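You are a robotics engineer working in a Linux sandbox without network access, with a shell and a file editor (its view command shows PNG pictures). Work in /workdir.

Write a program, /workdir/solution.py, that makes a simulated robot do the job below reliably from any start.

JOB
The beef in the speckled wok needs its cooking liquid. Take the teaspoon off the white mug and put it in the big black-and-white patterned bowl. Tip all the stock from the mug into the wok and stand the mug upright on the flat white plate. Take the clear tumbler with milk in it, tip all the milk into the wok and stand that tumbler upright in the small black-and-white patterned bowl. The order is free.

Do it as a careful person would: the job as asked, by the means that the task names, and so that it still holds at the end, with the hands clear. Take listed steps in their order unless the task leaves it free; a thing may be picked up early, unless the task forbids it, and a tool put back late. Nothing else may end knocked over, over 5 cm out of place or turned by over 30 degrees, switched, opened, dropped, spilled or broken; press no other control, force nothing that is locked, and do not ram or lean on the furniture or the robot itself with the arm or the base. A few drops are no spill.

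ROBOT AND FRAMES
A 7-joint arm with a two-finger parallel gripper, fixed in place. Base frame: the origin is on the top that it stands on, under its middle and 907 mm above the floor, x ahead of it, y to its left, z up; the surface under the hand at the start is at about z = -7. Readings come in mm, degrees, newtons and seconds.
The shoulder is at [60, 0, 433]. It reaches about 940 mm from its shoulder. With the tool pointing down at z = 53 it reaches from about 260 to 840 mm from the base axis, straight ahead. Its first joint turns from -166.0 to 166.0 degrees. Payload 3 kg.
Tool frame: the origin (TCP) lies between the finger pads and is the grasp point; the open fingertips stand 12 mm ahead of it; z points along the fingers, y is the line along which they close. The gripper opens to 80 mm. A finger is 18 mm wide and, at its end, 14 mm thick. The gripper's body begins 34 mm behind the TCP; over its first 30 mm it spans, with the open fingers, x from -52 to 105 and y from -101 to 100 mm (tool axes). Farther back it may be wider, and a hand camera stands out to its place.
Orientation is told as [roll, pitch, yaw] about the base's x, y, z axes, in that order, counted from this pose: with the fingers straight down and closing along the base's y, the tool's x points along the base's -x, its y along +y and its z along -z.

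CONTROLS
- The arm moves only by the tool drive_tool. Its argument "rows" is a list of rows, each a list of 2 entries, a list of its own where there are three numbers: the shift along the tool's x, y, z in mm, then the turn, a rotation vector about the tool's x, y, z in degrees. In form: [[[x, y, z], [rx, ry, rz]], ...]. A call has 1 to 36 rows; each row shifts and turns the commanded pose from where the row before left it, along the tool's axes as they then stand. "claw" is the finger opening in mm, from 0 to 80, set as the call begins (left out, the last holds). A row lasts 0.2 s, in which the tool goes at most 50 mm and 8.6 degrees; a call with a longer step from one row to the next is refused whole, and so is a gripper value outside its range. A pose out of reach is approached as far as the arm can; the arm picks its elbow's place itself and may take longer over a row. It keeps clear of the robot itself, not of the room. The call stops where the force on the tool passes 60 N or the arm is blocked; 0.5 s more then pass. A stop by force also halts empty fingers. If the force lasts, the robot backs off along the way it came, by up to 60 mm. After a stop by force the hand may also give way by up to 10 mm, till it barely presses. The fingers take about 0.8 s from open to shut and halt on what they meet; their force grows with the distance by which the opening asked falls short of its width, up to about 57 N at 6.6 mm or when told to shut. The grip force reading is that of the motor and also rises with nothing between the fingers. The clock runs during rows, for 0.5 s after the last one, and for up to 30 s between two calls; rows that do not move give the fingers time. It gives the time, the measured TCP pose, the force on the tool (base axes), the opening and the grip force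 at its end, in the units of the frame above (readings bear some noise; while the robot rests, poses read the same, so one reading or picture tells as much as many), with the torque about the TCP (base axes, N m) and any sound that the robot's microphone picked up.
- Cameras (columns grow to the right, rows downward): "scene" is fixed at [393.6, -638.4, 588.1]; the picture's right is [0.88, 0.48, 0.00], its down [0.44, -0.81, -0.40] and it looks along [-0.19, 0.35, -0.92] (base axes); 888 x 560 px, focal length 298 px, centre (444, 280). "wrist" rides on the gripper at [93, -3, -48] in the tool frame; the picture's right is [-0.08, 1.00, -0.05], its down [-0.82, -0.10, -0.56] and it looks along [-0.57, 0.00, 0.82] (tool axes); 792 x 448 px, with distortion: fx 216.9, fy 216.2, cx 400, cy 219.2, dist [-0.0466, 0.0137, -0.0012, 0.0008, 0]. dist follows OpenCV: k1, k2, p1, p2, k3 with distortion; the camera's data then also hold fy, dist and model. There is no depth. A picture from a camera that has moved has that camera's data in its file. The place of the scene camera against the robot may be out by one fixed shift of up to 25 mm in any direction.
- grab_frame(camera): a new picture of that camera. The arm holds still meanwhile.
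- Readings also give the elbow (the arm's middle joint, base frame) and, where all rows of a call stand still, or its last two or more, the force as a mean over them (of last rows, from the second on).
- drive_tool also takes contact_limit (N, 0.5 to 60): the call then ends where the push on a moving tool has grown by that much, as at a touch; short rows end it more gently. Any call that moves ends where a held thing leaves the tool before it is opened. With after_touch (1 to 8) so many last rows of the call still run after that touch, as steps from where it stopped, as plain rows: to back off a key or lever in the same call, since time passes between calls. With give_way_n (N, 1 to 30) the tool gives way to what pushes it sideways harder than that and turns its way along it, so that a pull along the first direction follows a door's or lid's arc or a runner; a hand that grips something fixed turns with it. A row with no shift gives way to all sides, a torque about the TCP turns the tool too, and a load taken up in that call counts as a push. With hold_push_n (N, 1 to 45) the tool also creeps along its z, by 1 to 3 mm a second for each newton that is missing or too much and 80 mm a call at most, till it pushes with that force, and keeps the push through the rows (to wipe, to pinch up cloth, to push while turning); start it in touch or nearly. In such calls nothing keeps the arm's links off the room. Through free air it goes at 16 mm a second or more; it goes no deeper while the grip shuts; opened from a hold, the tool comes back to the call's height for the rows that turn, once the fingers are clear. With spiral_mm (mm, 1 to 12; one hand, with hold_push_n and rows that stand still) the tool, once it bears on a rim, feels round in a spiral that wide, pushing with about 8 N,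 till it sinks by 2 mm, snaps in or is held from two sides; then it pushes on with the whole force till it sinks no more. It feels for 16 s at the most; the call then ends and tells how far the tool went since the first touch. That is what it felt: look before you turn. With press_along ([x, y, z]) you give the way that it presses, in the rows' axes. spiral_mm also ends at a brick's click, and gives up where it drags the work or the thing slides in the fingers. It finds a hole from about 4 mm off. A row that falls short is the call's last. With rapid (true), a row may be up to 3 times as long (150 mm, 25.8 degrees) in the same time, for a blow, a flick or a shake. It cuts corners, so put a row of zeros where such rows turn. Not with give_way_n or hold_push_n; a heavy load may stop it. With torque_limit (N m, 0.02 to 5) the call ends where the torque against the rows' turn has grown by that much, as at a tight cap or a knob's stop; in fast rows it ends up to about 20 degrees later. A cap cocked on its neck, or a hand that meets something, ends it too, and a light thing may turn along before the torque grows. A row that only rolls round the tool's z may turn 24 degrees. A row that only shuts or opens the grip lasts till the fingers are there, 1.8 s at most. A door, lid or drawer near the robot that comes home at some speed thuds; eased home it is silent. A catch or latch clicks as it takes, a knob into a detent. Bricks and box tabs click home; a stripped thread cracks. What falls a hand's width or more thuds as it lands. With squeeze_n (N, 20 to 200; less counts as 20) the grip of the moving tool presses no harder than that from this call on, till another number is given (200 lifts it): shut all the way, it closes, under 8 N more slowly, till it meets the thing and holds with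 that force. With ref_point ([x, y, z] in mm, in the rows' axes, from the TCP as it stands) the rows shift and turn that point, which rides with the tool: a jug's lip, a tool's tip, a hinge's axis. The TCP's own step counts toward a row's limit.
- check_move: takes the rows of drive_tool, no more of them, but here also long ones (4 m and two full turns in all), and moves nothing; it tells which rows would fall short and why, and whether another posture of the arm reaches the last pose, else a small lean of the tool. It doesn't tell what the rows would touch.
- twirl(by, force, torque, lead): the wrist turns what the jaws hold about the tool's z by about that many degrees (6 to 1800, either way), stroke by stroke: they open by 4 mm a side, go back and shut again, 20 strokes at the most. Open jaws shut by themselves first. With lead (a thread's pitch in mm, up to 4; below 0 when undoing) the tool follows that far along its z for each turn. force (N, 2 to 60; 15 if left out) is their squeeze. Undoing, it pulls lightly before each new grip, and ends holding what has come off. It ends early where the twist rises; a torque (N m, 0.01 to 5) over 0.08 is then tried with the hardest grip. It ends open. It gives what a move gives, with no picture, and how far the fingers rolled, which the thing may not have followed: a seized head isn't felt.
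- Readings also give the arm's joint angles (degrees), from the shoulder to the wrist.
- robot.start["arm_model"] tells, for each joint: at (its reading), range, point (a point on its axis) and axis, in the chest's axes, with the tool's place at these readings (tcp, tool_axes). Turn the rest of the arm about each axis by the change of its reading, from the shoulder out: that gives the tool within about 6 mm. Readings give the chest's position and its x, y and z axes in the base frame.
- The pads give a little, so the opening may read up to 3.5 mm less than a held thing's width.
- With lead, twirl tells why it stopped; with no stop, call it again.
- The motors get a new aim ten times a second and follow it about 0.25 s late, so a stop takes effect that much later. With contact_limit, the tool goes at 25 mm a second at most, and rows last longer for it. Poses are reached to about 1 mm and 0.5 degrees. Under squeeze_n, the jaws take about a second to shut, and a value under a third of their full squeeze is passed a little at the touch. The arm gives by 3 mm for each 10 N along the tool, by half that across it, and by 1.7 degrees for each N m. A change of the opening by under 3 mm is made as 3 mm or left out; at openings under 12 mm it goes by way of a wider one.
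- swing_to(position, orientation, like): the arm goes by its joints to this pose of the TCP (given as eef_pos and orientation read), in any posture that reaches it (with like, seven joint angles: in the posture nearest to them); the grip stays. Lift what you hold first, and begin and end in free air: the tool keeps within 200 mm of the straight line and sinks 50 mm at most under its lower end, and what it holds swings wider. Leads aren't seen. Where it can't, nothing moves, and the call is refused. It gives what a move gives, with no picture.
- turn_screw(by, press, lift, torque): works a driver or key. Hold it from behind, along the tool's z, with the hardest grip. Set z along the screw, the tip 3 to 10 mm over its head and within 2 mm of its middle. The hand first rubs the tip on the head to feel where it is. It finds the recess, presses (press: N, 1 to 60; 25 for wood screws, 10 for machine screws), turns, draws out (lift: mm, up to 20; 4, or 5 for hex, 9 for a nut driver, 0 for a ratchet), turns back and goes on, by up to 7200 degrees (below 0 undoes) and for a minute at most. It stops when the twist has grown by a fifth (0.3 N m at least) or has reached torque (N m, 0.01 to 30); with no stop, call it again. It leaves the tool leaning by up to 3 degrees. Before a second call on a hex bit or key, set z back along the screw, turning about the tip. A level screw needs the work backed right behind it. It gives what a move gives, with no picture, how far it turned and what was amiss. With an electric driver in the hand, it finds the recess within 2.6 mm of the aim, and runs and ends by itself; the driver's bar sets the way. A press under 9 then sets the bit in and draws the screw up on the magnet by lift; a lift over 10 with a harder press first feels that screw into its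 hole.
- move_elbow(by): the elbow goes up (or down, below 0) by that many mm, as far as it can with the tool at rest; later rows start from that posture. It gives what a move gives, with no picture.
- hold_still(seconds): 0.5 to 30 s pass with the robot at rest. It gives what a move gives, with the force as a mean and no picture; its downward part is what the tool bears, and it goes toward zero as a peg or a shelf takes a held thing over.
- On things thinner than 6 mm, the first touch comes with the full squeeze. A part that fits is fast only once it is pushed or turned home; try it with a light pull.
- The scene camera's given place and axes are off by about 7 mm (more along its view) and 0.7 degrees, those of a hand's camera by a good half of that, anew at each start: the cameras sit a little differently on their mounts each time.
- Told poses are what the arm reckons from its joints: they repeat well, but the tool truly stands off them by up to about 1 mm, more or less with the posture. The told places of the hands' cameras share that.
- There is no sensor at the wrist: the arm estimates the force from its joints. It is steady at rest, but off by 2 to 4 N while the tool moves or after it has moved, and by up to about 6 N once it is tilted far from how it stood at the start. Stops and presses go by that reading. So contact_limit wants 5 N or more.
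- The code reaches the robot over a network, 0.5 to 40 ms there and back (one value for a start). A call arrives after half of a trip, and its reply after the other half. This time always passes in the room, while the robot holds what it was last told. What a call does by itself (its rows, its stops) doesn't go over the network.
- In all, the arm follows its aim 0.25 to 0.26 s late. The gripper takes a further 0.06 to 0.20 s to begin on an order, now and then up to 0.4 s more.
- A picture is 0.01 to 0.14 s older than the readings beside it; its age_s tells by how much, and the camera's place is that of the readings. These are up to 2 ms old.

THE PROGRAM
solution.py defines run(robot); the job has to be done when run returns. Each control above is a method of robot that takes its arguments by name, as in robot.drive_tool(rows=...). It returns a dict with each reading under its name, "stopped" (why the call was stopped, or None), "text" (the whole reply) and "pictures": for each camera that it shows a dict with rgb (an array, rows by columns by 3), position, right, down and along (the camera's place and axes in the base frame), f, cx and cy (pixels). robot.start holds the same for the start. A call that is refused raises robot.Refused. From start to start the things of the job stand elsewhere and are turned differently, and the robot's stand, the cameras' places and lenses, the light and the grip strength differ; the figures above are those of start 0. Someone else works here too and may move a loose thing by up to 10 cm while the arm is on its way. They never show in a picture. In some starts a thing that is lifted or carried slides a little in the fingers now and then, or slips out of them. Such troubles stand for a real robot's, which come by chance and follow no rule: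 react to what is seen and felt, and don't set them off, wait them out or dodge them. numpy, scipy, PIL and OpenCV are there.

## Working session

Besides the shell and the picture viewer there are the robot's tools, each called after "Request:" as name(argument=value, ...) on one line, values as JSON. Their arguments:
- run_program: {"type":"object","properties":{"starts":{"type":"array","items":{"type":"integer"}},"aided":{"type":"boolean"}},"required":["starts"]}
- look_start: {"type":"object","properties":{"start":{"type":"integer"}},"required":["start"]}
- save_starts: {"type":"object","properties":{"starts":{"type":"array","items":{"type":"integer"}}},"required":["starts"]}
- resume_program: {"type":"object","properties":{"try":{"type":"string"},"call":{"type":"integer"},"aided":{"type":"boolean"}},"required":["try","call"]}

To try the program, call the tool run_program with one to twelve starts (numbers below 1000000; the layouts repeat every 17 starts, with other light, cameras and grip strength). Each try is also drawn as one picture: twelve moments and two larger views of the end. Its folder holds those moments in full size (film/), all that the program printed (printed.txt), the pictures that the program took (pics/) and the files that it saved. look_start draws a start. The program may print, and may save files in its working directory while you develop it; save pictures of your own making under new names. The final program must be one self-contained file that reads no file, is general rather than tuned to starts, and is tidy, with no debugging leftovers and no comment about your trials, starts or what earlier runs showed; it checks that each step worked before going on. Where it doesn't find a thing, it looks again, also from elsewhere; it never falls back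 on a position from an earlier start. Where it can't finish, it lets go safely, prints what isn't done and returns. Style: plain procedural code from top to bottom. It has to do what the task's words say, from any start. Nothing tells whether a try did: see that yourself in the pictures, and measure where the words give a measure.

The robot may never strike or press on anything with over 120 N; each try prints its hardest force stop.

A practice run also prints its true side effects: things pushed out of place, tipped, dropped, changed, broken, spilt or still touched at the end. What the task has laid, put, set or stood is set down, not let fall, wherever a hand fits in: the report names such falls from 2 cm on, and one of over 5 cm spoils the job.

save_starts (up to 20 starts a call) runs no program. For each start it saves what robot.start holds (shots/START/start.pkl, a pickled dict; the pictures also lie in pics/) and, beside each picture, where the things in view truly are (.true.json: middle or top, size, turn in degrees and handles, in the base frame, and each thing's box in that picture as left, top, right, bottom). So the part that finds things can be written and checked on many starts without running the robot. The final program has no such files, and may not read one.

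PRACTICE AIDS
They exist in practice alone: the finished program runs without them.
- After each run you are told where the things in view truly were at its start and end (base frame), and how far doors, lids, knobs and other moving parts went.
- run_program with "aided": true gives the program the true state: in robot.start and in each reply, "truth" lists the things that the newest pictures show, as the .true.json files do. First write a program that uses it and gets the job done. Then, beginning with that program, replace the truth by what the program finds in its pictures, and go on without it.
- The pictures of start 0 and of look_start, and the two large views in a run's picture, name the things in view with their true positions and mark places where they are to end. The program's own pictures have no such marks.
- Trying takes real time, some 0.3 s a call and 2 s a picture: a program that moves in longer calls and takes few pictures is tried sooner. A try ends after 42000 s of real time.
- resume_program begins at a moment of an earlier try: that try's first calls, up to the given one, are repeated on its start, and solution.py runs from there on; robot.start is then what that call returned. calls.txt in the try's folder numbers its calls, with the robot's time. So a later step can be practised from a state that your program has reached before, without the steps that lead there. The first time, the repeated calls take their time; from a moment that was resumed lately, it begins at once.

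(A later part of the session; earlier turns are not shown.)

```bash
cd /workdir && ls -la . dev dev/src runs && cat dev/src/*.py
```

```text
.:
total 40
drwxr-xr-x  7 agent agent 4096 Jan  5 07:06 .
drwxr-xr-x 22 root  root  4096 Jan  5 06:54 ..
drwxr-xr-x  3 agent agent 4096 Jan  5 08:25 dev
drwxr-xr-x  2 agent agent 4096 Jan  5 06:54 pics
drwxr-xr-x 11 agent agent 4096 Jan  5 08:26 runs
drwxr-xr-x 82 agent agent 4096 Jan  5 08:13 shots
-rw-r--r--  1 agent agent 8695 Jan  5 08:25 solution.py
drwxr-xr-x  3 agent agent 4096 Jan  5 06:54 start0

dev:
total 16900
drwxr-xr-x 3 agent agent    4096 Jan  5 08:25 .
drwxr-xr-x 7 agent agent    4096 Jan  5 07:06 ..
-rw-r--r-- 1 agent agent    8352 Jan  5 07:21 base.py
-rw-r--r-- 1 agent agent     415 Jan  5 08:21 common.py
-rw-r--r-- 1 agent agent    1435 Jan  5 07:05 e1.py
-rw-r--r-- 1 agent agent    1312 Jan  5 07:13 e2.py
-rw-r--r-- 1 agent agent    1374 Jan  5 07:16 e3.py
-rw-r--r-- 1 agent agent    1492 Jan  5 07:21 e4.py
-rw-r--r-- 1 agent agent     664 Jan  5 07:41 e5.py
-rw-r--r-- 1 agent agent     343 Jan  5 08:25 e6.py
-rw-r--r-- 1 agent agent    2541 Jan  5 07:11 hob.py
-rw-r--r-- 1 agent agent   10368 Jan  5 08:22 hobs.npy
-rw-r--r-- 1 agent agent     734 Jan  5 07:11 kitchen.json
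-rw-r--r-- 1 agent agent     825 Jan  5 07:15 lib.py
-rw-r--r-- 1 agent agent     437 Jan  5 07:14 mont.py
-rw-r--r-- 1 agent agent 2161980 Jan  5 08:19 o.png
-rw-r--r-- 1 agent agent  226131 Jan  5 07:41 o1.png
-rw-r--r-- 1 agent agent    1772 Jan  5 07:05 room.py
-rw-r--r-- 1 agent agent 2993023 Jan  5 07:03 sc0.png
-rw-r--r-- 1 agent agent 2779718 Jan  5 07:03 sc1.png
-rw-r--r-- 1 agent agent 3124595 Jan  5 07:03 sc2.png
-rw-r--r-- 1 agent agent 2932814 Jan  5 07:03 sc3.png
-rw-r--r-- 1 agent agent 2946595 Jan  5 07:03 sc4.png
-rw-r--r-- 1 agent agent    2688 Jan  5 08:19 shifts.npy
-rw-r--r-- 1 agent agent     884 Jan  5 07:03 show.py
drwxr-xr-x 2 agent agent    4096 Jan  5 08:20 src
-rw-r--r-- 1 agent agent    2554 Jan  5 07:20 study.py
-rw-r--r-- 1 agent agent     565 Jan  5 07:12 t1.py
-rw-r--r-- 1 agent agent     980 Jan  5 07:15 t2.py
-rw-r--r-- 1 agent agent     694 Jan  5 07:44 t3.py
-rw-r--r-- 1 agent agent    1434 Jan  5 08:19 t4.py
-rw-r--r-- 1 agent agent     903 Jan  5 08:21 t5.py
-rw-r--r-- 1 agent agent     624 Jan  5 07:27 zoom.py

dev/src:
total 36
drwxr-xr-x 2 agent agent 4096 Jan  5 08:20 .
drwxr-xr-x 3 agent agent 4096 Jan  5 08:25 ..
-rw-r--r-- 1 agent agent 2366 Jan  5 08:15 a_head.py
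-rw-r--r-- 1 agent agent 8786 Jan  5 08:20 b_arm.py
-rw-r--r-- 1 agent agent 2768 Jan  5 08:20 c_move.py
-rw-r--r-- 1 agent agent 5683 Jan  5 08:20 d_pic.py

runs:
total 44
drwxr-xr-x 11 agent agent 4096 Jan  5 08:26 .
drwxr-xr-x  7 agent agent 4096 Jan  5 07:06 ..
drwxr-xr-x  4 agent agent 4096 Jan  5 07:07 002_start10
drwxr-xr-x  4 agent agent 4096 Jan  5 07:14 003_start0
drwxr-xr-x  4 agent agent 4096 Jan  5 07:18 004_start0
drwxr-xr-x  4 agent agent 4096 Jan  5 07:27 005_start0
drwxr-xr-x  4 agent agent 4096 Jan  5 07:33 006_start0
drwxr-xr-x  4 agent agent 4096 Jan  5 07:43 007_start0
drwxr-xr-x  4 agent agent 4096 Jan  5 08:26 011_start11
drwxr-xr-x  4 agent agent 4096 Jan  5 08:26 011_start18
drwxr-xr-x  4 agent agent 4096 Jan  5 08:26 011_start4
"""Put the teaspoon in the big bowl, then empty the tumbler and the mug into the wok and set them down.

Everything is found with the wrist camera, which is first calibrated on the finger pads. Cups are
pinched at the rim. Each move is rehearsed on a model of the arm, to keep it off the cooker hood,
the wall and the things on the counter. Lengths are in mm and angles in degrees; a pose is a 4 x 4 matrix.
"""
from itertools import product
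from types import SimpleNamespace

import cv2
import numpy as np
from scipy.optimize import least_squares
from scipy.spatial.transform import Rotation

X, Y, UP = np.eye(3)
FINGERS_DOWN = np.diag([-1.0, 1.0, -1.0])
STILL = [[0, 0, 0], [0, 0, 0]]

# Usual radius of each rim, and its height over the counter.
RIMS = {"wok": (142, 92), "big bowl": (104, 85), "plate": (99, 20), "small bowl": (63, 58),
        "mug": (37, 95), "tumbler": (38.5, 92)}
HOB_HALF = (302, 185)


class Trouble(Exception):
    """A step cannot go on."""


# ---------------------------------------------------------------- geometry

def turn(axis, angle):
    return Rotation.from_rotvec(np.asarray(axis, float) * angle, degrees=True).as_matrix()


def heading(angle):
    angle = np.radians(angle)
    return np.stack([np.cos(angle), np.sin(angle), 0 * angle], -1)


def bearing(vector):
    return np.degrees(np.arctan2(vector[1], vector[0]))


def wrap(angle):
    return (angle + 180) % 360 - 180


def length(vectors):
    return np.linalg.norm(vectors, axis=-1)


def grid(*axes):
    return np.stack(np.meshgrid(*axes, indexing="ij"), -1).reshape(-1, len(axes)).astype(float)


def pose(position=(0, 0, 0), axes=np.eye(3)):
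    result = np.eye(4)
    result[:3, :3], result[:3, 3] = axes, position
    return result


def placed(frame, points):
    return np.asarray(points, float) @ frame[:3, :3].T + frame[:3, 3]


def raised(frame, by):
    return pose(UP * by) @ frame


def tilt_of(frame):
    return np.degrees(np.arccos(np.clip(frame[2, 2], -1, 1)))


def leaning(direction, lean):
    """Tool axes whose fingers lean from straight down towards a direction, with the camera on top."""
    return turn(UP, direction) @ turn(Y, -lean) @ np.diag([1.0, -1.0, -1.0])


def tool_pose(reading):
    axes = Rotation.from_euler("xyz", reading["orientation"], degrees=True).as_matrix() @ FINGERS_DOWN
    return pose(reading["eef_pos"], axes)


# ---------------------------------------------------------------- models of the arm and the room

# Balls that cover the links: a joint, two steps from it as (joint whose axis gives the way, length), radius.
LINK_BALLS = np.array(
    [[1, 2, along, 1, 0, 62] for along in (120, 180, 240)]
    + [[3, 2, 0, 3, aside, 62] for aside in (-62, 0, 62)]
    + [[5, 4, -back, 5, aside, radius] for back, aside, radius in (
        (320, 0, 62), (270, 0, 60), (220, 0, 60), (180, 50, 48), (140, 80, 35), (95, 88, 35), (50, 92, 38),
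        (0, 80, 55), (0, 0, 58))])
# Balls that cover the hand and the fingers, in tool axes: x, y, z, radius.
HAND_BALLS = np.vstack([
    grid([-12, 12], np.linspace(-94, 94, 7), [-43], [9]), grid([0], [-70, -35, 0, 35, 70], [-80], [33]),
    grid([-34], [0], [-65, -95], [20]), grid([0], [-75, 75], [-125], [32]),
    grid([0], [0], [-130, -180, -240], [50]), [[100, 0, -60, 30]]])
FINGER_BALLS = grid([0], [-42, 0, 42], [0, -20], [15])

# The room in the hob's axes (x along the counter, y towards its front): two corners, distance to keep.
ROOM = np.array([
    [-305, -400, 745, 305, 282, 1500, 55],      # cooker hood
    [-3000, -900, -50, 3000, -245, 2000, 30],   # wall
    [465, -400, 290, 1300, -105, 600, 30],      # shelf
    [-3000, -900, -100, 3000, 560, 0, 25],      # counter
    [395, -400, 0, 1300, -110, 310, 20],        # tall bottles along the wall
    [515, -400, 0, 1300, 15, 215, 10],          # bottles and jars before them
    [690, -400, 0, 1300, 270, 180, 10]], float)  # measuring jug


def read_arm(start):
    model, origin, axes = start["arm_model"], np.array(start["chest position"]), np.array(start["chest axes"])
    low, high = np.array(model["range"], float).T
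    low[3] = max(low[3], 27)  # the arm is straight here
    joint_axes = np.array(model["axis"]) @ axes
    return SimpleNamespace(
        at=np.array(model["at"]), low=low, high=high, points=np.array(model["point"]) @ axes + origin,
        axes=joint_axes / length(joint_axes)[:, None],
        tool=pose(np.array(model["tcp"]) @ axes + origin, (np.array(model["tool_axes"]) @ axes).T))


def forward(arm, joints):
    """Tool poses, joint points and joint axes for rows of joint angles."""
    frames = np.tile(np.eye(4), (len(joints), 1, 1))
    rotation, shift = frames[:, :3, :3], frames[:, :3, 3]
    points, axes = [], []
    for point, axis, angle in zip(arm.points, arm.axes, np.radians(joints - arm.at).T[:, :, None, None]):
        points.append(rotation @ point + shift)
        axes.append(rotation @ axis)
        cross = np.cross(np.eye(3), axis)
        rotation[:] = rotation @ (np.eye(3) + np.sin(angle) * cross + (1 - np.cos(angle)) * (cross @ cross))
        shift[:] = points[-1] - rotation @ point
    return frames @ arm.tool, np.stack(points, 1), np.stack(axes, 1)


def solve(arm, goals, joints, rounds):
    """Move rows of joint angles to tool poses by the least joint motion, as the arm does; also give the miss."""
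    for _ in range(rounds):
        tool, points, axes = forward(arm, joints)
        twist = Rotation.from_matrix(goals[..., :3, :3] @ tool[:, :3, :3].transpose(0, 2, 1)).as_rotvec()
        error = np.hstack([(goals[..., :3, 3] - tool[:, :3, 3]) / 300, twist])
        if length(error).max() < 1e-3:
            break
        effect = np.concatenate([np.cross(axes, tool[:, None, :3, 3] - points) / 300, axes], 2)
        normal = effect.transpose(0, 2, 1) @ effect + 1e-3 * np.eye(6)
        step = np.degrees(effect @ np.linalg.solve(normal, error[..., None]))[..., 0]
        step *= 20 / np.maximum(np.abs(step).max(1, keepdims=True), 20)
        joints = np.clip(joints + step, arm.low, arm.high)
    return joints, 300 * length(error)


def clearance(job, joints, with_load=False):
    """Room to spare around the arm, beyond the distances to keep, for rows of joint angles."""
    tool, points, axes = forward(job.arm, joints)
    joint, first, along, second, aside, radii = LINK_BALLS.T
    hand = np.vstack([HAND_BALLS, FINGER_BALLS, job.load]) if with_load else HAND_BALLS
    centres = np.concatenate([
        points[:, joint] + axes[:, first] * along[:, None] + axes[:, second] * aside[:, None],
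        hand[:, :3] @ tool[:, :3, :3].transpose(0, 2, 1) + tool[:, None, :3, 3]], 1)
    local = placed(np.linalg.inv(job.hob), centres)
    outside = [(np.maximum(box[:3] - local, local - box[3:6]), box[6]) for box in ROOM]
    for top, radius in [(rim.centre, rim.radius + 3) for rim in job.rims.values()] + job.posts:
        offset = centres - top
        outside.append((np.stack([length(offset[..., :2]) - radius, offset[..., 2]], -1), 0))
    gaps = np.min([length(np.maximum(by, 0)) + np.minimum(by.max(-1), 0) - keep for by, keep in outside], 0)
    return (gaps - np.r_[radii, hand[:, 3]]).min(1)


def ease(job, joints):
    """How comfortable postures are: below 0 they come too near an obstacle or the end of a joint."""
    to_end = np.minimum(joints - job.arm.low, job.arm.high - joints).min(1)
    spare = np.stack([clearance(job, joints), 2 * (to_end - 7)])
    return np.minimum(spare, 0).sum(0) + np.clip(spare, 0, 25).min(0)


def between(first, second, share):
    """Poses part of the way along the straight lines between rows of poses."""
    twist = Rotation.from_matrix(second[:, :3, :3] @ first[:, :3, :3].transpose(0, 2, 1)).as_rotvec()
    result = first + (second - first) * share
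    result[:, :3, :3] = Rotation.from_rotvec(twist * share).as_matrix() @ first[:, :3, :3]
    return result


def steps_between(first, second, shift, angle):
    """How many steps of at most this shift and angle lead from poses to others."""
    twist = Rotation.from_matrix(second[..., :3, :3] @ np.swapaxes(first[..., :3, :3], -1, -2)).magnitude()
    return 1 + int(max(np.max(np.degrees(twist)) / angle, np.max(length((second - first)[..., :3, 3])) / shift))


def rehearse(job, paths, joints):
    """The least ease met when each row of joint angles follows its path of tool poses."""
    least = ease(job, joints)
    for first, second in zip(paths.swapaxes(0, 1), paths.swapaxes(0, 1)[1:]):
        count = steps_between(first, second, 40, 12)
        for step in range(1, count + 1):
            moved, miss = solve(job.arm, between(first, second, step / count), joints, 4)
            whirl = np.maximum(np.abs(moved - joints).max(1) - 25, 0)
            joints = moved
            least = np.minimum(least, ease(job, joints) - 10 * np.maximum(miss - 1.5, 0) - whirl)
    return least


def postures(job, goal):
    """Distinct sets of joint angles that put the tool at a pose."""
    side = bearing(goal[:3, 3] - job.arm.points[0])
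    seeds = np.array([[side - 0.8 * swivel, 40, swivel, 110, forearm, 20, hand] for swivel, (forearm, hand)
                      in product(range(-90, 31, 10), ((-70, -110), (0, -170), (70, -200), (80, 80), (0, 0)))], float)
    joints, miss = solve(job.arm, goal, seeds, 40)
    joints = joints[miss < 0.5]
    return joints[np.unique(np.round(joints / 8), axis=0, return_index=True)[1]]


def swing_safety(job, starts, ends, least):
    """Least room to spare on swings between rows of joint angles; a tight start only has to be left."""
    shares = np.linspace(0, 1, 17)[:, None, None] ** 1.3
    joints = starts + (ends - starts) * shares
    spare = clearance(job, joints.reshape(-1, 7), with_load=True).reshape(joints.shape[:2])
    owed = np.minimum(least + np.abs(joints - starts)[..., :4].max(2), 0)
    track = forward(job.arm, joints.reshape(-1, 7))[0][:, :3, 3].reshape(len(shares), -1, 3)
    bulge = length(track - track[0] - (track[-1] - track[0]) * shares).max(0)
    sag = np.minimum(track[0, :, 2], track[-1, :, 2]) - track[..., 2].min(0)
    return np.min([(spare - owed)[1:].min(0), 150 - bulge, 35 - sag], 0)


def route(job, end):
    """Joint angles to swing through on the way to a posture, and the room to spare on that way."""
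    start = np.array([job.now["joint angles"]])
    least = clearance(job, start, with_load=True)[0]
    enough = min(clearance(job, end[None], with_load=True)[0], 0)
    direct = swing_safety(job, start, end, least)[0]
    if direct >= enough - 1:
        return [end], direct
    stops = start + (end - start) * job.random.uniform(0.1, 0.8, (600, 1))
    stops += job.random.normal(size=stops.shape) * [22, 14, 22, 14, 15, 10, 10]
    stops = np.clip(stops, job.arm.low + 10, job.arm.high - 10)
    stops = stops[np.argsort(-np.minimum(clearance(job, stops, with_load=True), 10), kind="stable")[:200]]
    safety = np.minimum(swing_safety(job, start, stops, least), swing_safety(job, stops, end, 0))
    best = np.argmax(np.minimum(safety, 3) - 0.05 * (length(stops - start) + length(stops - end)))
    return ([stops[best], end], safety[best]) if safety[best] > direct else ([end], direct)


# ---------------------------------------------------------------- moving

def drive(job, goals, shift=35, angle=7, **options):
    """Take the tool along straight lines through poses, by at most shift and angle a row; False if stopped."""
    rows, at = [], tool_pose(job.now)
    for goal in goals:
        count = steps_between(at, goal, shift, angle)
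        twist = Rotation.from_matrix(at[:3, :3].T @ goal[:3, :3]).as_rotvec(degrees=True) / count
        for step in range(count):
            axes = at[:3, :3] @ turn(twist, step)
            rows.append([(axes.T @ (goal - at)[:3, 3] / count).tolist(), twist.tolist()])
        at = goal
    for first in range(0, len(rows), 36):
        job.now = job.robot.drive_tool(rows=rows[first:first + 36], **options)
        if job.now["stopped"]:
            return False
    return True


def set_claw(job, opening, **options):
    job.now = job.robot.drive_tool(rows=[STILL] * 2, claw=opening, **options)


def swing(job, end):
    """Go to a posture through free air; False if stopped on the way."""
    for _ in range(4):
        stops, safety = route(job, end)
        if safety < -25:
            continue
        try:
            for stop in stops:
                goal = forward(job.arm, stop[None])[0][0]
                angles = Rotation.from_matrix(goal[:3, :3] @ FINGERS_DOWN).as_euler("xyz", degrees=True)
                job.now = job.robot.swing_to(position=goal[:3, 3].tolist(), orientation=angles.tolist(),
                                             like=stop.tolist())
                if job.now["stopped"]:
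                    return False
            return True
        except job.robot.Refused:
            continue
    raise Trouble("there is no clear way for the arm")


def choose(job, paths, costs):
    """The best of several paths of tool poses: its number, the posture to begin it in, and its ease."""
    known, numbers, joints = {}, [], []
    for number, path in enumerate(paths):
        key = path[0].tobytes()
        if key not in known:
            known[key] = postures(job, path[0])
        numbers += [number] * len(known[key])
        joints += list(known[key])
    if not numbers:
        raise Trouble("a place is out of reach")
    numbers, joints = np.array(numbers), np.array(joints)
    first_ease = ease(job, joints)
    fit = first_ease >= min(first_ease.max() - 15, 0)
    numbers, joints = numbers[fit], joints[fit]
    eases = rehearse(job, np.array(paths)[numbers], joints)
    best = np.argmax(eases + 2 * np.minimum(eases, 0) - np.array(costs)[numbers]
                     - 0.05 * length(joints - job.now["joint angles"]))
    if eases[best] < -20:
        raise Trouble("the arm has no room for a move")
    return numbers[best], joints[best], eases[best]


# ---------------------------------------------------------------- pictures

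def project(pic, points):
    """Pixels of points, and which of them lie in the picture."""
    offset = np.asarray(points, float) - pic["position"]
    depth = offset @ pic["along"]
    x, y = (offset @ pic[axis] / np.maximum(depth, 1e-3) for axis in ("right", "down"))
    r2 = np.minimum(x * x + y * y, 6)
    k1, k2, p1, p2, k3 = pic.get("dist", np.zeros(5))
    gain = 1 + r2 * (k1 + r2 * (k2 + r2 * k3))
    u = pic["f"] * (x * gain + 2 * p1 * x * y + p2 * (r2 + 2 * x * x)) + pic["cx"] - 0.5
    v = pic.get("fy", pic["f"]) * (y * gain + p1 * (r2 + 2 * y * y) + 2 * p2 * x * y) + pic["cy"] - 0.5
    rows, columns = pic["rgb"].shape[:2]
    inside = (depth > 5) & (r2 < 6) & (u > 1) & (u < columns - 2) & (v > 1) & (v < rows - 2)
    return np.clip(np.stack([u, v], -1), -3000, 3000), inside


def sample(pic, image, points):
    """Values of an image where points appear, and which of them lie in the picture."""
    pixels, inside = project(pic, points)
    table = pixels.reshape(-1, pixels.shape[-2], 2).astype(np.float32)
    values = cv2.remap(image, table, None, cv2.INTER_LINEAR, borderMode=cv2.BORDER_REPLICATE)
    return values.reshape(inside.shape + image.shape[2:]), inside


def brightness(pic, blur):
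    """The picture in grey, where 1 is about as bright as the counter."""
    grey = cv2.GaussianBlur(pic["rgb"].astype(np.float32).mean(2), (0, 0), blur)
    return grey / np.float32(np.percentile(grey, 70))


def camera_shift(pics):
    """How far the wrist camera sits from its told place, in tool axes, from the dark sides of the pads."""
    edge = np.vstack([grid([9], [9], np.linspace(-4, 7.5, 6)), grid([9], np.linspace(3, 7.5, 6), [9.3]),
                      grid([9], np.linspace(3, 7.5, 6), [-5.8])])
    outward = np.repeat([Y, UP, -UP], 6, 0)
    finger = np.vstack([grid([9], [11, 12.5], [-6, -2, 2, 6]), [[9, 13, -9], [9, 14.5, -12], [9, 16, -15]]])

    def match(pic, side, shifts, gap):
        shade = np.log(brightness(pic, gap) + 0.1)
        dark, around, white = (
            sample(pic, shade, placed(pic["tool"], (points + Y * pic["opening"] / 2) * [1, side, 1]
                                      - shifts[:, None]))[0]
            for points in (edge - outward * gap, edge + outward * gap, finger))
        contrast = np.clip(around - dark, -0.5, 1.2).reshape(-1, 3, 6).mean(2)
        return (np.sqrt(np.maximum(contrast, 0)) @ [1.5, 1, 0.7] + np.minimum(white.mean(1) - dark.mean(1), 0.8)
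                - 2 * dark.std(1) - 3 * white.std(1))

    best = np.zeros(3)
    for reach, step, gap in ((19.5, 1.5, 1.5), (3, 0.5, 0.9), (1, 0.2, 0.7)):
        shifts = best + grid(*[np.arange(-reach, reach + step / 2, step)] * 3)
        scores = np.mean([match(pic, side, shifts, gap) for pic, side in product(pics, (-1, 1))], 0)
        best = shifts[scores.argmax()]
    return best, scores.max()


def hidden_by(pic, points, centres, radii):
    """Which points lie behind any of some balls."""
    rays = points - pic["position"]
    reach = length(rays)
    hidden = np.zeros(reach.shape, bool)
    for centre, radius in zip(centres - pic["position"], radii):
        nearest = np.clip(rays @ centre / reach, 0, reach)
        hidden |= centre @ centre - 2 * nearest * (rays @ centre) / reach + nearest ** 2 < radius ** 2
    return hidden


def hidden_by_hand(pic, points):
    """Which points lie behind the fingers or the palm in a picture of the wrist camera."""
    to_tool = np.linalg.inv(pic["tool"])
    eye = placed(to_tool, pic["position"])
    rays = placed(to_tool, points) - eye
    hidden = np.zeros(rays.shape[:-1], bool)
    for x in (-10, 0, 10):
        hit = eye + rays * ((x - eye[0]) / np.minimum(rays[..., :1], -1e-6))
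        aside, back = np.abs(hit[..., 1]) - pic["opening"] / 2, -hit[..., 2]
        hidden |= (back > -12) & (aside > -2.5) & (aside < 16.5 + np.clip(0.7 * (back - 4), 0, 14)) | (back > 28)
    return hidden


def find_hob(job, pics):
    """The pose of the black hob's middle, with y towards the robot's side, and how well it shows."""
    cell, half = 6, 170
    steps = np.arange(-half, half + 1) * cell
    points = grid(steps, steps, [job.counter + 5]).reshape(len(steps), len(steps), 3)
    base = job.arm.points[0] * [1, 1, 0]
    total, weight = np.zeros((2, len(steps), len(steps)), np.float32)
    for pic in pics:
        values, seen = sample(pic, brightness(pic, 0.7), points)
        for height in (60, 100):
            on_stand = points + (pic["position"] - points) * height / pic["position"][2]
            seen &= (np.abs(on_stand[..., 0] + 20) > 215) | (np.abs(on_stand[..., 1]) > 195)
        seen &= ~hidden_by(pic, points, base + np.outer(range(130, 500, 60), UP), [95] * 7)
        share = seen * (4.0 * ~hidden_by_hand(pic, points) if "tool" in pic else 1.0)
        total += share * np.clip((0.5 - values) * 6, -0.5, 1)
        weight += share
    darkness = total / np.maximum(weight, 1)
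    window = grid(*[np.arange(-64, 65) * cell] * 2, [0]).reshape(129, 129, 3)
    best = (-np.inf, None, None)
    for angle in np.arange(0, 180, 1.0):
        beyond = (np.abs(window @ turn(UP, angle))[..., :2] - HOB_HALF).max(2)
        pattern = np.select([beyond < -24, beyond < 0, beyond < 24], [0.15, 1, -1]).astype(np.float32)
        scores = cv2.filter2D(darkness, -1, pattern, borderType=cv2.BORDER_CONSTANT) / np.abs(pattern).sum()
        if scores.max() > best[0]:
            best = (scores.max(), angle, points.reshape(-1, 3)[scores.argmax()])
    score, angle, middle = best
    return pose(middle - 5 * UP, turn(UP, angle + 180 * (heading(angle + 90) @ middle > 0))), score
```

```bash
cd /workdir && cat dev/common.py dev/lib.py dev/base.py dev/e4.py dev/t5.py dev/mont.py dev/zoom.py
```

```text
from lib import *
import glob,time,sys,os
exec(compile(''.join(open(f).read() for f in sorted(glob.glob('/workdir/dev/src/*.py'))),'/workdir/solution.py','exec'))
np.set_printoptions(precision=0,suppress=True,linewidth=220)
def mkjob(d): return SimpleNamespace(arm=read_arm(d),now=d,counter=-6,rims={},posts=[],load=np.zeros((0,4)),random=np.random.default_rng(0))
def I(x): return np.round(x).astype(int).tolist()
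import json,pickle,cv2,numpy as np
def load(s):
    d=pickle.load(open(f'/workdir/shots/{s}/start.pkl','rb'))
    T={}
    for c in ['wrist','scene']:
        for t in json.load(open(f'/workdir/shots/{s}/pics/000_{c}.true.json'))['things']: T[t['name']]=t
    return d,T
def ray(p,uv):
    uv=np.array(uv,float).reshape(-1,1,2)
    K=np.array([[p['f'],0,p['cx']],[0,p.get('fy',p['f']),p['cy']],[0,0,1]])
    n=cv2.undistortPointsIter(uv,K,np.array(p.get('dist',np.zeros(5)),float),None,None,(3,50,1e-9)).reshape(-1,2)
    return np.squeeze(n[:,:1]*p['right']+n[:,1:]*p['down']+np.array(p['along']))
def onplane(p,uv,n,c):
    r=ray(p,uv);o=np.array(p['position']);return o+r*(c-o@n)/(r@n)
def onz(p,uv,z): return onplane(p,uv,np.array([0,0,1.]),z)
def pk(f): return list(pickle.load(open(f,'rb'))[0]['pictures'].values())[0]
import numpy as np, cv2, pickle
from scipy.spatial.transform import Rotation as Rot
np.set_printoptions(precision=1,suppress=True,linewidth=200)
DOWN=np.diag([-1.,1,-1]);UP=np.array([0,0,1.])
def turn(axis,deg): return cv2.Rodrigues(np.asarray(axis,float)*np.radians(deg))[0]
def rotvec(R): return Rot.from_matrix(R).as_rotvec(degrees=True)
def heading(a): return np.array([np.cos(np.radians(a)),np.sin(np.radians(a)),0])
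def bearing(v): return np.degrees(np.arctan2(v[1],v[0]))
def pose_of(r): return np.array(r['eef_pos'],float),Rot.from_euler('xyz',r['orientation'],degrees=True).as_matrix()@DOWN
def rpy(R): return Rot.from_matrix(R@DOWN).as_euler('xyz',degrees=True).tolist()
def aim(az,lean):
    "camera on the side az, fingers leaning towards az"
    return turn(UP,az)@turn([0,1,0],-lean)@np.diag([1.,-1,-1])
def model(start):
    m=start['arm_model'];c=np.array(start['chest position']);A=np.array(start['chest axes']).T
    return dict(at=np.array(m['at']),lo=np.array(m['range'])[:,0],hi=np.array(m['range'])[:,1],pt=np.array(m['point'])@A.T+c,ax=np.array(m['axis'])@A.T,tcp=A@np.array(m['tcp'])+c,R=A@np.array(m['tool_axes']).T)
def fk(M,q):
    R=np.eye(3);t=np.zeros(3);P=[];A=[]
    for p,a,d in zip(M['pt'],M['ax'],q-M['at']):
        P.append(R@p+t);A.append(R@a);r=turn(a,d);t=t+R@(p-r@p);R=R@r
    return R@M['tcp']+t,R@M['R'],np.array(P),np.array(A)
def ik(M,p,R,q,n=60,margin=3):
    q=np.array(q,float)
    for i in range(n):
        a,B,P,A=fk(M,q)
        e=np.r_[(p-a)/300,cv2.Rodrigues(R@B.T)[0].ravel()]
        if np.abs(e).max()<1e-3: return q,True
        J=np.vstack([np.cross(A,a-P).T/300,A.T])
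        dq=J.T@np.linalg.solve(J@J.T+1e-3*np.eye(6),e)
        free=~(((q<=M['lo']+margin+1e-6)&(dq<0))|((q>=M['hi']-margin-1e-6)&(dq>0)))
        if not free.all():
            J=J*free;dq=J.T@np.linalg.solve(J@J.T+1e-3*np.eye(6),e)
        dq*=min(1,.3/np.abs(dq).max())
        q=np.clip(q+np.degrees(dq),M['lo']+margin,M['hi']-margin)
    return q,False
S={}
def begin(robot):
    S['robot']=robot;S['r']=robot.start
    S['cmd']=pose_of(robot.start)
def rows_to(p0,R0,way,mm,deg):
    rows=[]
    for p,R in way:
        w=rotvec(R0.T@R);n=max(1,int(np.ceil(max(np.linalg.norm(p-p0)/mm,np.linalg.norm(w)/deg))))
        for i in range(n):
            rows.append([(R0.T@(p-p0)/n).tolist(),(w/n).tolist()]);R0=R0@turn(w/n,1)
        p0=p
    return rows
def go(way,mm=40,deg=8,**k):
    rows=rows_to(*pose_of(S['r']),way,mm,deg)
    for i in range(0,len(rows),36):
        r=S['r']=S['robot'].drive_tool(rows=rows[i:i+36],**k)
        if r['stopped']: break
    p,R=pose_of(r)
    print('go t=%.1f'%r['time'],p,'err',p-way[-1][0],rotvec(R@way[-1][1].T),'q',np.array(r['joint angles']),'F',r['wrist_force'],r['wrist_torque'],'op',r['opening'],r['gripper_force'],r['stopped'],r.get('sound',''))
    return r
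def grip(c,n=1,**k):
    r=S['r']=S['robot'].drive_tool(rows=[[[0,0,0],[0,0,0]]]*n,claw=c,**k)
    print('grip',r['eef_pos'],'F',r['wrist_force'],r['wrist_torque'],'op',r['opening'],r['gripper_force'],r['stopped']);return r
def still(t=0.5):
    r=S['r']=S['robot'].hold_still(seconds=t);print('still',r['eef_pos'],'F',r['wrist_force'],r['wrist_torque'],'op',r['opening']);return r
def snap(name,cam='wrist'):
    r=S['robot'].grab_frame(camera=cam);pickle.dump((r,{k:v for k,v in S['r'].items() if k!='pictures'}),open(name+'.pkl','wb'));return r
def truth(r): return {t['name']:t for t in r.get('truth',[])}
HAND=np.array([[0,y,-62,36] for y in(-70,-35,0,35,70)]+[[93,-3,-52,30],[-30,0,-75,30],[0,0,-125,50],[0,0,-170,50],[0,0,-240,50],[-60,0,-125,32]],float)
def balls(M,q):
    p,R,P,A=fk(M,q);sh,up,el,wr=P[1],P[2],P[3],P[5];f=A[4]
    B=[(sh+A[2]*t,62) for t in(120,180,240)]+[(el+A[3]*t,60) for t in(-58,0,58)]+[(wr-f*t,60) for t in(320,270,220,0)]
    B+=[(wr-f*t+A[5]*SIDE*o,r) for t,o,r in((180,50,48),(140,80,35),(95,88,35),(50,92,38),(0,80,55))]
    B=np.array([[*c,r] for c,r in B])
    return np.vstack([B,np.c_[p+HAND[:,:3]@R.T,HAND[:,3]]])
SIDE=1
BOX=np.array([[[-305,-400,745],[305,282,1500]],[[-3000,-900,-50],[3000,-245,2000]],[[465,-400,290],[1300,-105,600]],[[-3000,-900,-100],[3000,560,0]]],float)
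def gaps(K,B):
    x=(B[:,:3]-K[1])@turn(UP,K[0])
    d=np.maximum(BOX[:,None,0]-x,x-BOX[:,None,1])
    return np.linalg.norm(np.maximum(d,0),axis=2)+np.minimum(d.max(2),0)-B[:,3]
def kitchen_of(a): return a,heading(a)*317-heading(a+90)*408-UP*7
def skew(a): return np.array([[0,-a[2],a[1]],[a[2],0,-a[0]],[-a[1],a[0],0]])
def FK(M,Q):
    Q=np.atleast_2d(Q);R=np.tile(np.eye(3),(len(Q),1,1));t=np.zeros((len(Q),3));P=[];A=[]
    for p,a,d in zip(M['pt'],M['ax'],np.radians(Q-M['at']).T):
        P.append(R@p+t);A.append(R@a);k=skew(a/np.linalg.norm(a))
        R=R@(np.eye(3)+np.sin(d)[:,None,None]*k+(1-np.cos(d))[:,None,None]*(k@k));t=P[-1]-R@p
    return R@M['tcp']+t,R@M['R'],np.stack(P,1),np.stack(A,1)
def IK(M,p,R,Q,n=40):
    Q=np.array(np.atleast_2d(Q),float)
    for i in range(n+1):
        a,B,P,A=FK(M,Q)
        e=np.hstack([(p-a)/300,Rot.from_matrix(R@B.transpose(0,2,1)).as_rotvec()])
        miss=np.linalg.norm(e,axis=1)*300
        if i==n or miss.max()<.3: return Q,miss
        J=np.concatenate([np.cross(A,a[:,None]-P)/300,A],2)
        dq=(J@np.linalg.solve(J.transpose(0,2,1)@J+1e-3*np.eye(6),e[...,None]))[...,0]
        dq*=np.minimum(1,.35/(np.abs(dq).max(1,keepdims=True)+1e-9))
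        Q=np.clip(Q+np.degrees(dq),M['lo'],M['hi'])
ARM=np.array([[1,2,t,1,0,62] for t in(120,180,240)]+[[3,2,0,3,t,62] for t in(-62,0,62)]+[[5,4,-t,5,0,60] for t in(320,270,220,0)]+[[5,4,-t,5,o,r] for t,o,r in((180,50,48),(140,80,35),(95,88,35),(50,92,38),(0,80,55))])
RAD=np.r_[ARM[:,5],HAND[:,3]]
def BALLS(M,Q):
    p,R,P,A=FK(M,Q)
    return np.concatenate([P[:,ARM[:,0]]+A[:,ARM[:,1]]*ARM[:,2,None]+A[:,ARM[:,3]]*ARM[:,4,None],p[:,None]+HAND[:,:3]@R.transpose(0,2,1)],1)
def GAP(M,K,Q):
    x=((BALLS(M,Q)-K[1])@turn(UP,K[0]))[:,:,None]
    d=np.maximum(BOX[:3,0]-x,x-BOX[:3,1])
    return (np.linalg.norm(np.maximum(d,0),axis=3)+np.minimum(d.max(3),0)-RAD[:,None]).min((1,2))
def ROOM(M,Q): return np.minimum(Q-M['lo'],M['hi']-Q).min(1)
def postures(M,p,R,j7=(-170,)):
    az=bearing(p-M['pt'][0])
    Q=np.array([[az-.8*s,b,s,110,0,40,j] for s in range(-100,101,10) for b in(-20,30) for j in j7],float)
    Q,miss=IK(M,p,R,Q);return Q[miss<1]
def swing(M,K,p,R,j7=(-170,)):
    Q=postures(M,p,R,j7);q0=np.array(S['r']['joint angles']);g0=GAP(M,K,q0)[0]
    sc=np.min([np.minimum(GAP(M,K,q0+(Q-q0)*t)-min(g0+t*150,70),10) for t in np.linspace(.05,1,20)],0)+np.minimum(ROOM(M,Q),20)*2-np.abs(Q-q0)[:,:4].sum(1)*.05+np.minimum(GAP(M,K,Q),120)*.2
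    q=Q[sc.argmax()];print('swing',q,[int(GAP(M,K,q0+(q-q0)*t)[0]) for t in np.linspace(0,1,6)])
    r=S['r']=S['robot'].swing_to(position=p.tolist(),orientation=rpy(R),like=q.tolist());print('  ->',r['joint angles'],r['time'],r['stopped'])
def H(p=(0,0,0),R=np.eye(3)):
    T=np.eye(4);T[:3,:3]=R;T[:3,3]=p;return T
def follow(M,K,Q,W,cyl):
    "W: N x k x 4 x 4"
    gap=np.full(len(Q),1e3);room=gap.copy();miss=0*gap;low=gap.copy();jerk=0*gap
    for k in range(1,W.shape[1]):
        a,b=W[:,k-1],W[:,k];w=Rot.from_matrix(b[:,:3,:3]@a[:,:3,:3].transpose(0,2,1)).as_rotvec();d=b[:,:3,3]-a[:,:3,3]
        n=int(max(np.linalg.norm(w,axis=1).max()/.25,np.linalg.norm(d,axis=1).max()/50))+1
        for i in range(1,n+1):
            Q2,m=IK(M,a[:,:3,3]+d*i/n,Rot.from_rotvec(w*i/n).as_matrix()@a[:,:3,:3],Q,3);jerk=np.maximum(jerk,np.abs(Q2-Q).max(1));Q=Q2
            miss=np.maximum(miss,m);gap=np.minimum(gap,GAP(M,K,Q));room=np.minimum(room,ROOM(M,Q))
    return Q,gap,room,miss,jerk

def PR(T): return T[:3,3],T[:3,:3]
def goT(W,**k): return go([PR(T) for T in W],**k)
def tell(r,n):
    t=truth(r).get(n);print('   truth',t and {k:v for k,v in t.items() if k not in('size','box')})
def swing_best(M,K,W,j7):
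    Q=postures(M,*PR(W[0]),j7);Qe,gap,room,miss,jerk=follow(M,K,Q,np.tile(W,(len(Q),1,1,1)),[])
    q0=np.array(S['r']['joint angles']);g=np.min([GAP(M,K,q0+(Q-q0)*t) for t in np.linspace(.1,1,10)],0)
    i=(np.minimum(np.minimum(gap,g)/3,room)-100*(miss>3)-.01*np.abs(Q-q0).sum(1)).argmax();print('plan',Q[i],Qe[i],gap[i],g[i],room[i],miss[i],jerk[i])
    r=S['r']=S['robot'].swing_to(position=W[0][:3,3].tolist(),orientation=rpy(W[0][:3,:3]),like=Q[i].tolist());print('  ->',r['joint angles'],r['time'],r['stopped'])
def run(robot):
    begin(robot);M=model(robot.start);T=truth(robot.start);K=kitchen_of(-45);sh=M['pt'][0]
    c=lambda n:np.array([*T[n]['centre'][:2],-7.])
    wok=c('speckled wok')-90.5*heading(T['speckled wok']['yaw'])+heading(45)*30+heading(-45)*25
    sd=1;G=H([0,sd*37.5,-13],turn([1,0,0],-4*sd)@aim(0,25)@turn(UP,180));psi=bearing(c('tumbler')-sh)-20
    C0=H(c('tumbler')+UP*92,turn(UP,psi));y=K[0]-170;lip=heading(0)*39
    pour=lambda th,z,f=1:H(wok+UP*z,turn(UP,psi+(y-psi)*f)@turn(heading(90),th))@H(-lip)@G
    W=np.array([H(UP*70)@C0@G,H(UP*120)@C0@G,pour(0,215,.6),pour(55,180,.8),pour(110,135)])
    swing_best(M,K,W,(0,));grip(30);snap('b0');still()
    goT([C0@G],mm=15);snap('b1')
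    grip(0,3);tell(snap('b2'),'tumbler');still()
    goT([W[1]],mm=15);tell(snap('b3'),'tumbler');still()
    goT(W[2:4],mm=25,deg=6);tell(snap('b4'),'tumbler');snap('s4','scene')
    for th,z,f in((70,160,.87),(78,150,.9),(86,140,.95),(95,135,1),(110,135,1)):
        goT([pour(th,z,f)],mm=10,deg=3);tell(snap(f'p{th}'),'tumbler');snap(f's{th}','scene');still(2);snap(f'q{th}')
    goT([W[3],W[2]],mm=30)
    psi2=bearing(c('cereal bowl')-sh)-50
    C1=H(c('cereal bowl')+UP*92,turn(UP,psi2))
    goT([W[1],H(UP*80)@C1@G],mm=30);tell(snap('c0'),'tumbler')
    goT([H(UP*30)@C1@G],mm=20);still()
    goT([H(UP*0)@C1@G],mm=2,contact_limit=6);tell(snap('c1'),'tumbler');still()
    grip(24,2);tell(snap('c2'),'tumbler')
    goT([H(UP*70)@H(*pose_of(S['r']))],mm=20);tell(snap('c3'),'tumbler')
from common import *
D=np.load('shifts.npy');out={};hobs=[]
for s in range(80):
    d,T=load(s);p=d['pictures']['wrist'];p['tool']=tool_pose(d);p['opening']=d['opening'];p['position']=p['position']+p['tool'][:3,:3]@D[s,:3]
    job=mkjob(d)
    job.hob,sc=find_hob(job,[p,d['pictures']['scene']]);hobs.append(job.hob)
    a=bearing(job.hob[:3,0]);b=np.linalg.inv(job.hob)[:2,3]
    out.setdefault(s%17,[]).append('%.2f %3.0f %s c%d'%(sc,a,I(b),clearance(job,job.arm.at[None])[0]))
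for k,v in out.items(): print(k,' | '.join(v))
np.save('hobs.npy',hobs)
d,T=load(10);job=mkjob(d);a=45;job.hob=pose(heading(a)*317-heading(a+90)*400,turn(UP,a))
for u,v,z in product((200,300,400),(250,350,450),(180,240)):
    row=[]
    for dd,lean in product((-10,-35,-60),(15,35)):
        Q=postures(job,job.hob@pose([u,v,z],leaning(dd,lean)));row.append(int(ease(job,Q).max()) if len(Q) else None)
    print(u,v,z,row)
import sys,pickle,cv2,numpy as np
d=sys.argv[1];ims=[]
for n in sys.argv[2:]:
    r=pickle.load(open(f'{d}/{n}.pkl','rb'))[0];im=list(r['pictures'].values())[0]['rgb'][:,:,::-1].copy();im=cv2.resize(im,(792,448),interpolation=cv2.INTER_AREA)
    cv2.putText(im,n,(10,30),0,1,(0,0,255),2);ims.append(im)
if len(ims)%2: ims.append(0*ims[0])
cv2.imwrite('/workdir/dev/o.png',np.vstack([np.hstack(ims[i:i+2]) for i in range(0,len(ims),2)]))
import sys,pickle,cv2,numpy as np
d=sys.argv[1];ims=[]
for a in sys.argv[2:]:
    n,x,y,h=a.split(',');x,y,h=int(x),int(y),int(h);k=200/h
    if n.endswith('png'): im=cv2.imread(f'{d}/{n}')
    else: r=pickle.load(open(f'{d}/{n}.pkl','rb'))[0];im=list(r['pictures'].values())[0]['rgb'][:,:,::-1].copy()
    im=cv2.warpAffine(im,np.array([[k,0,200-k*x],[0,k,200-k*y]]),(400,400),flags=cv2.INTER_CUBIC)
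    cv2.putText(im,n[-16:],(10,30),0,.7,(0,0,255),2);ims.append(im)
c=min(4,len(ims))
while len(ims)%c: ims.append(0*ims[0])
cv2.imwrite('/workdir/dev/o.png',np.vstack([np.hstack(ims[i:i+c]) for i in range(0,len(ims),c)]))
```

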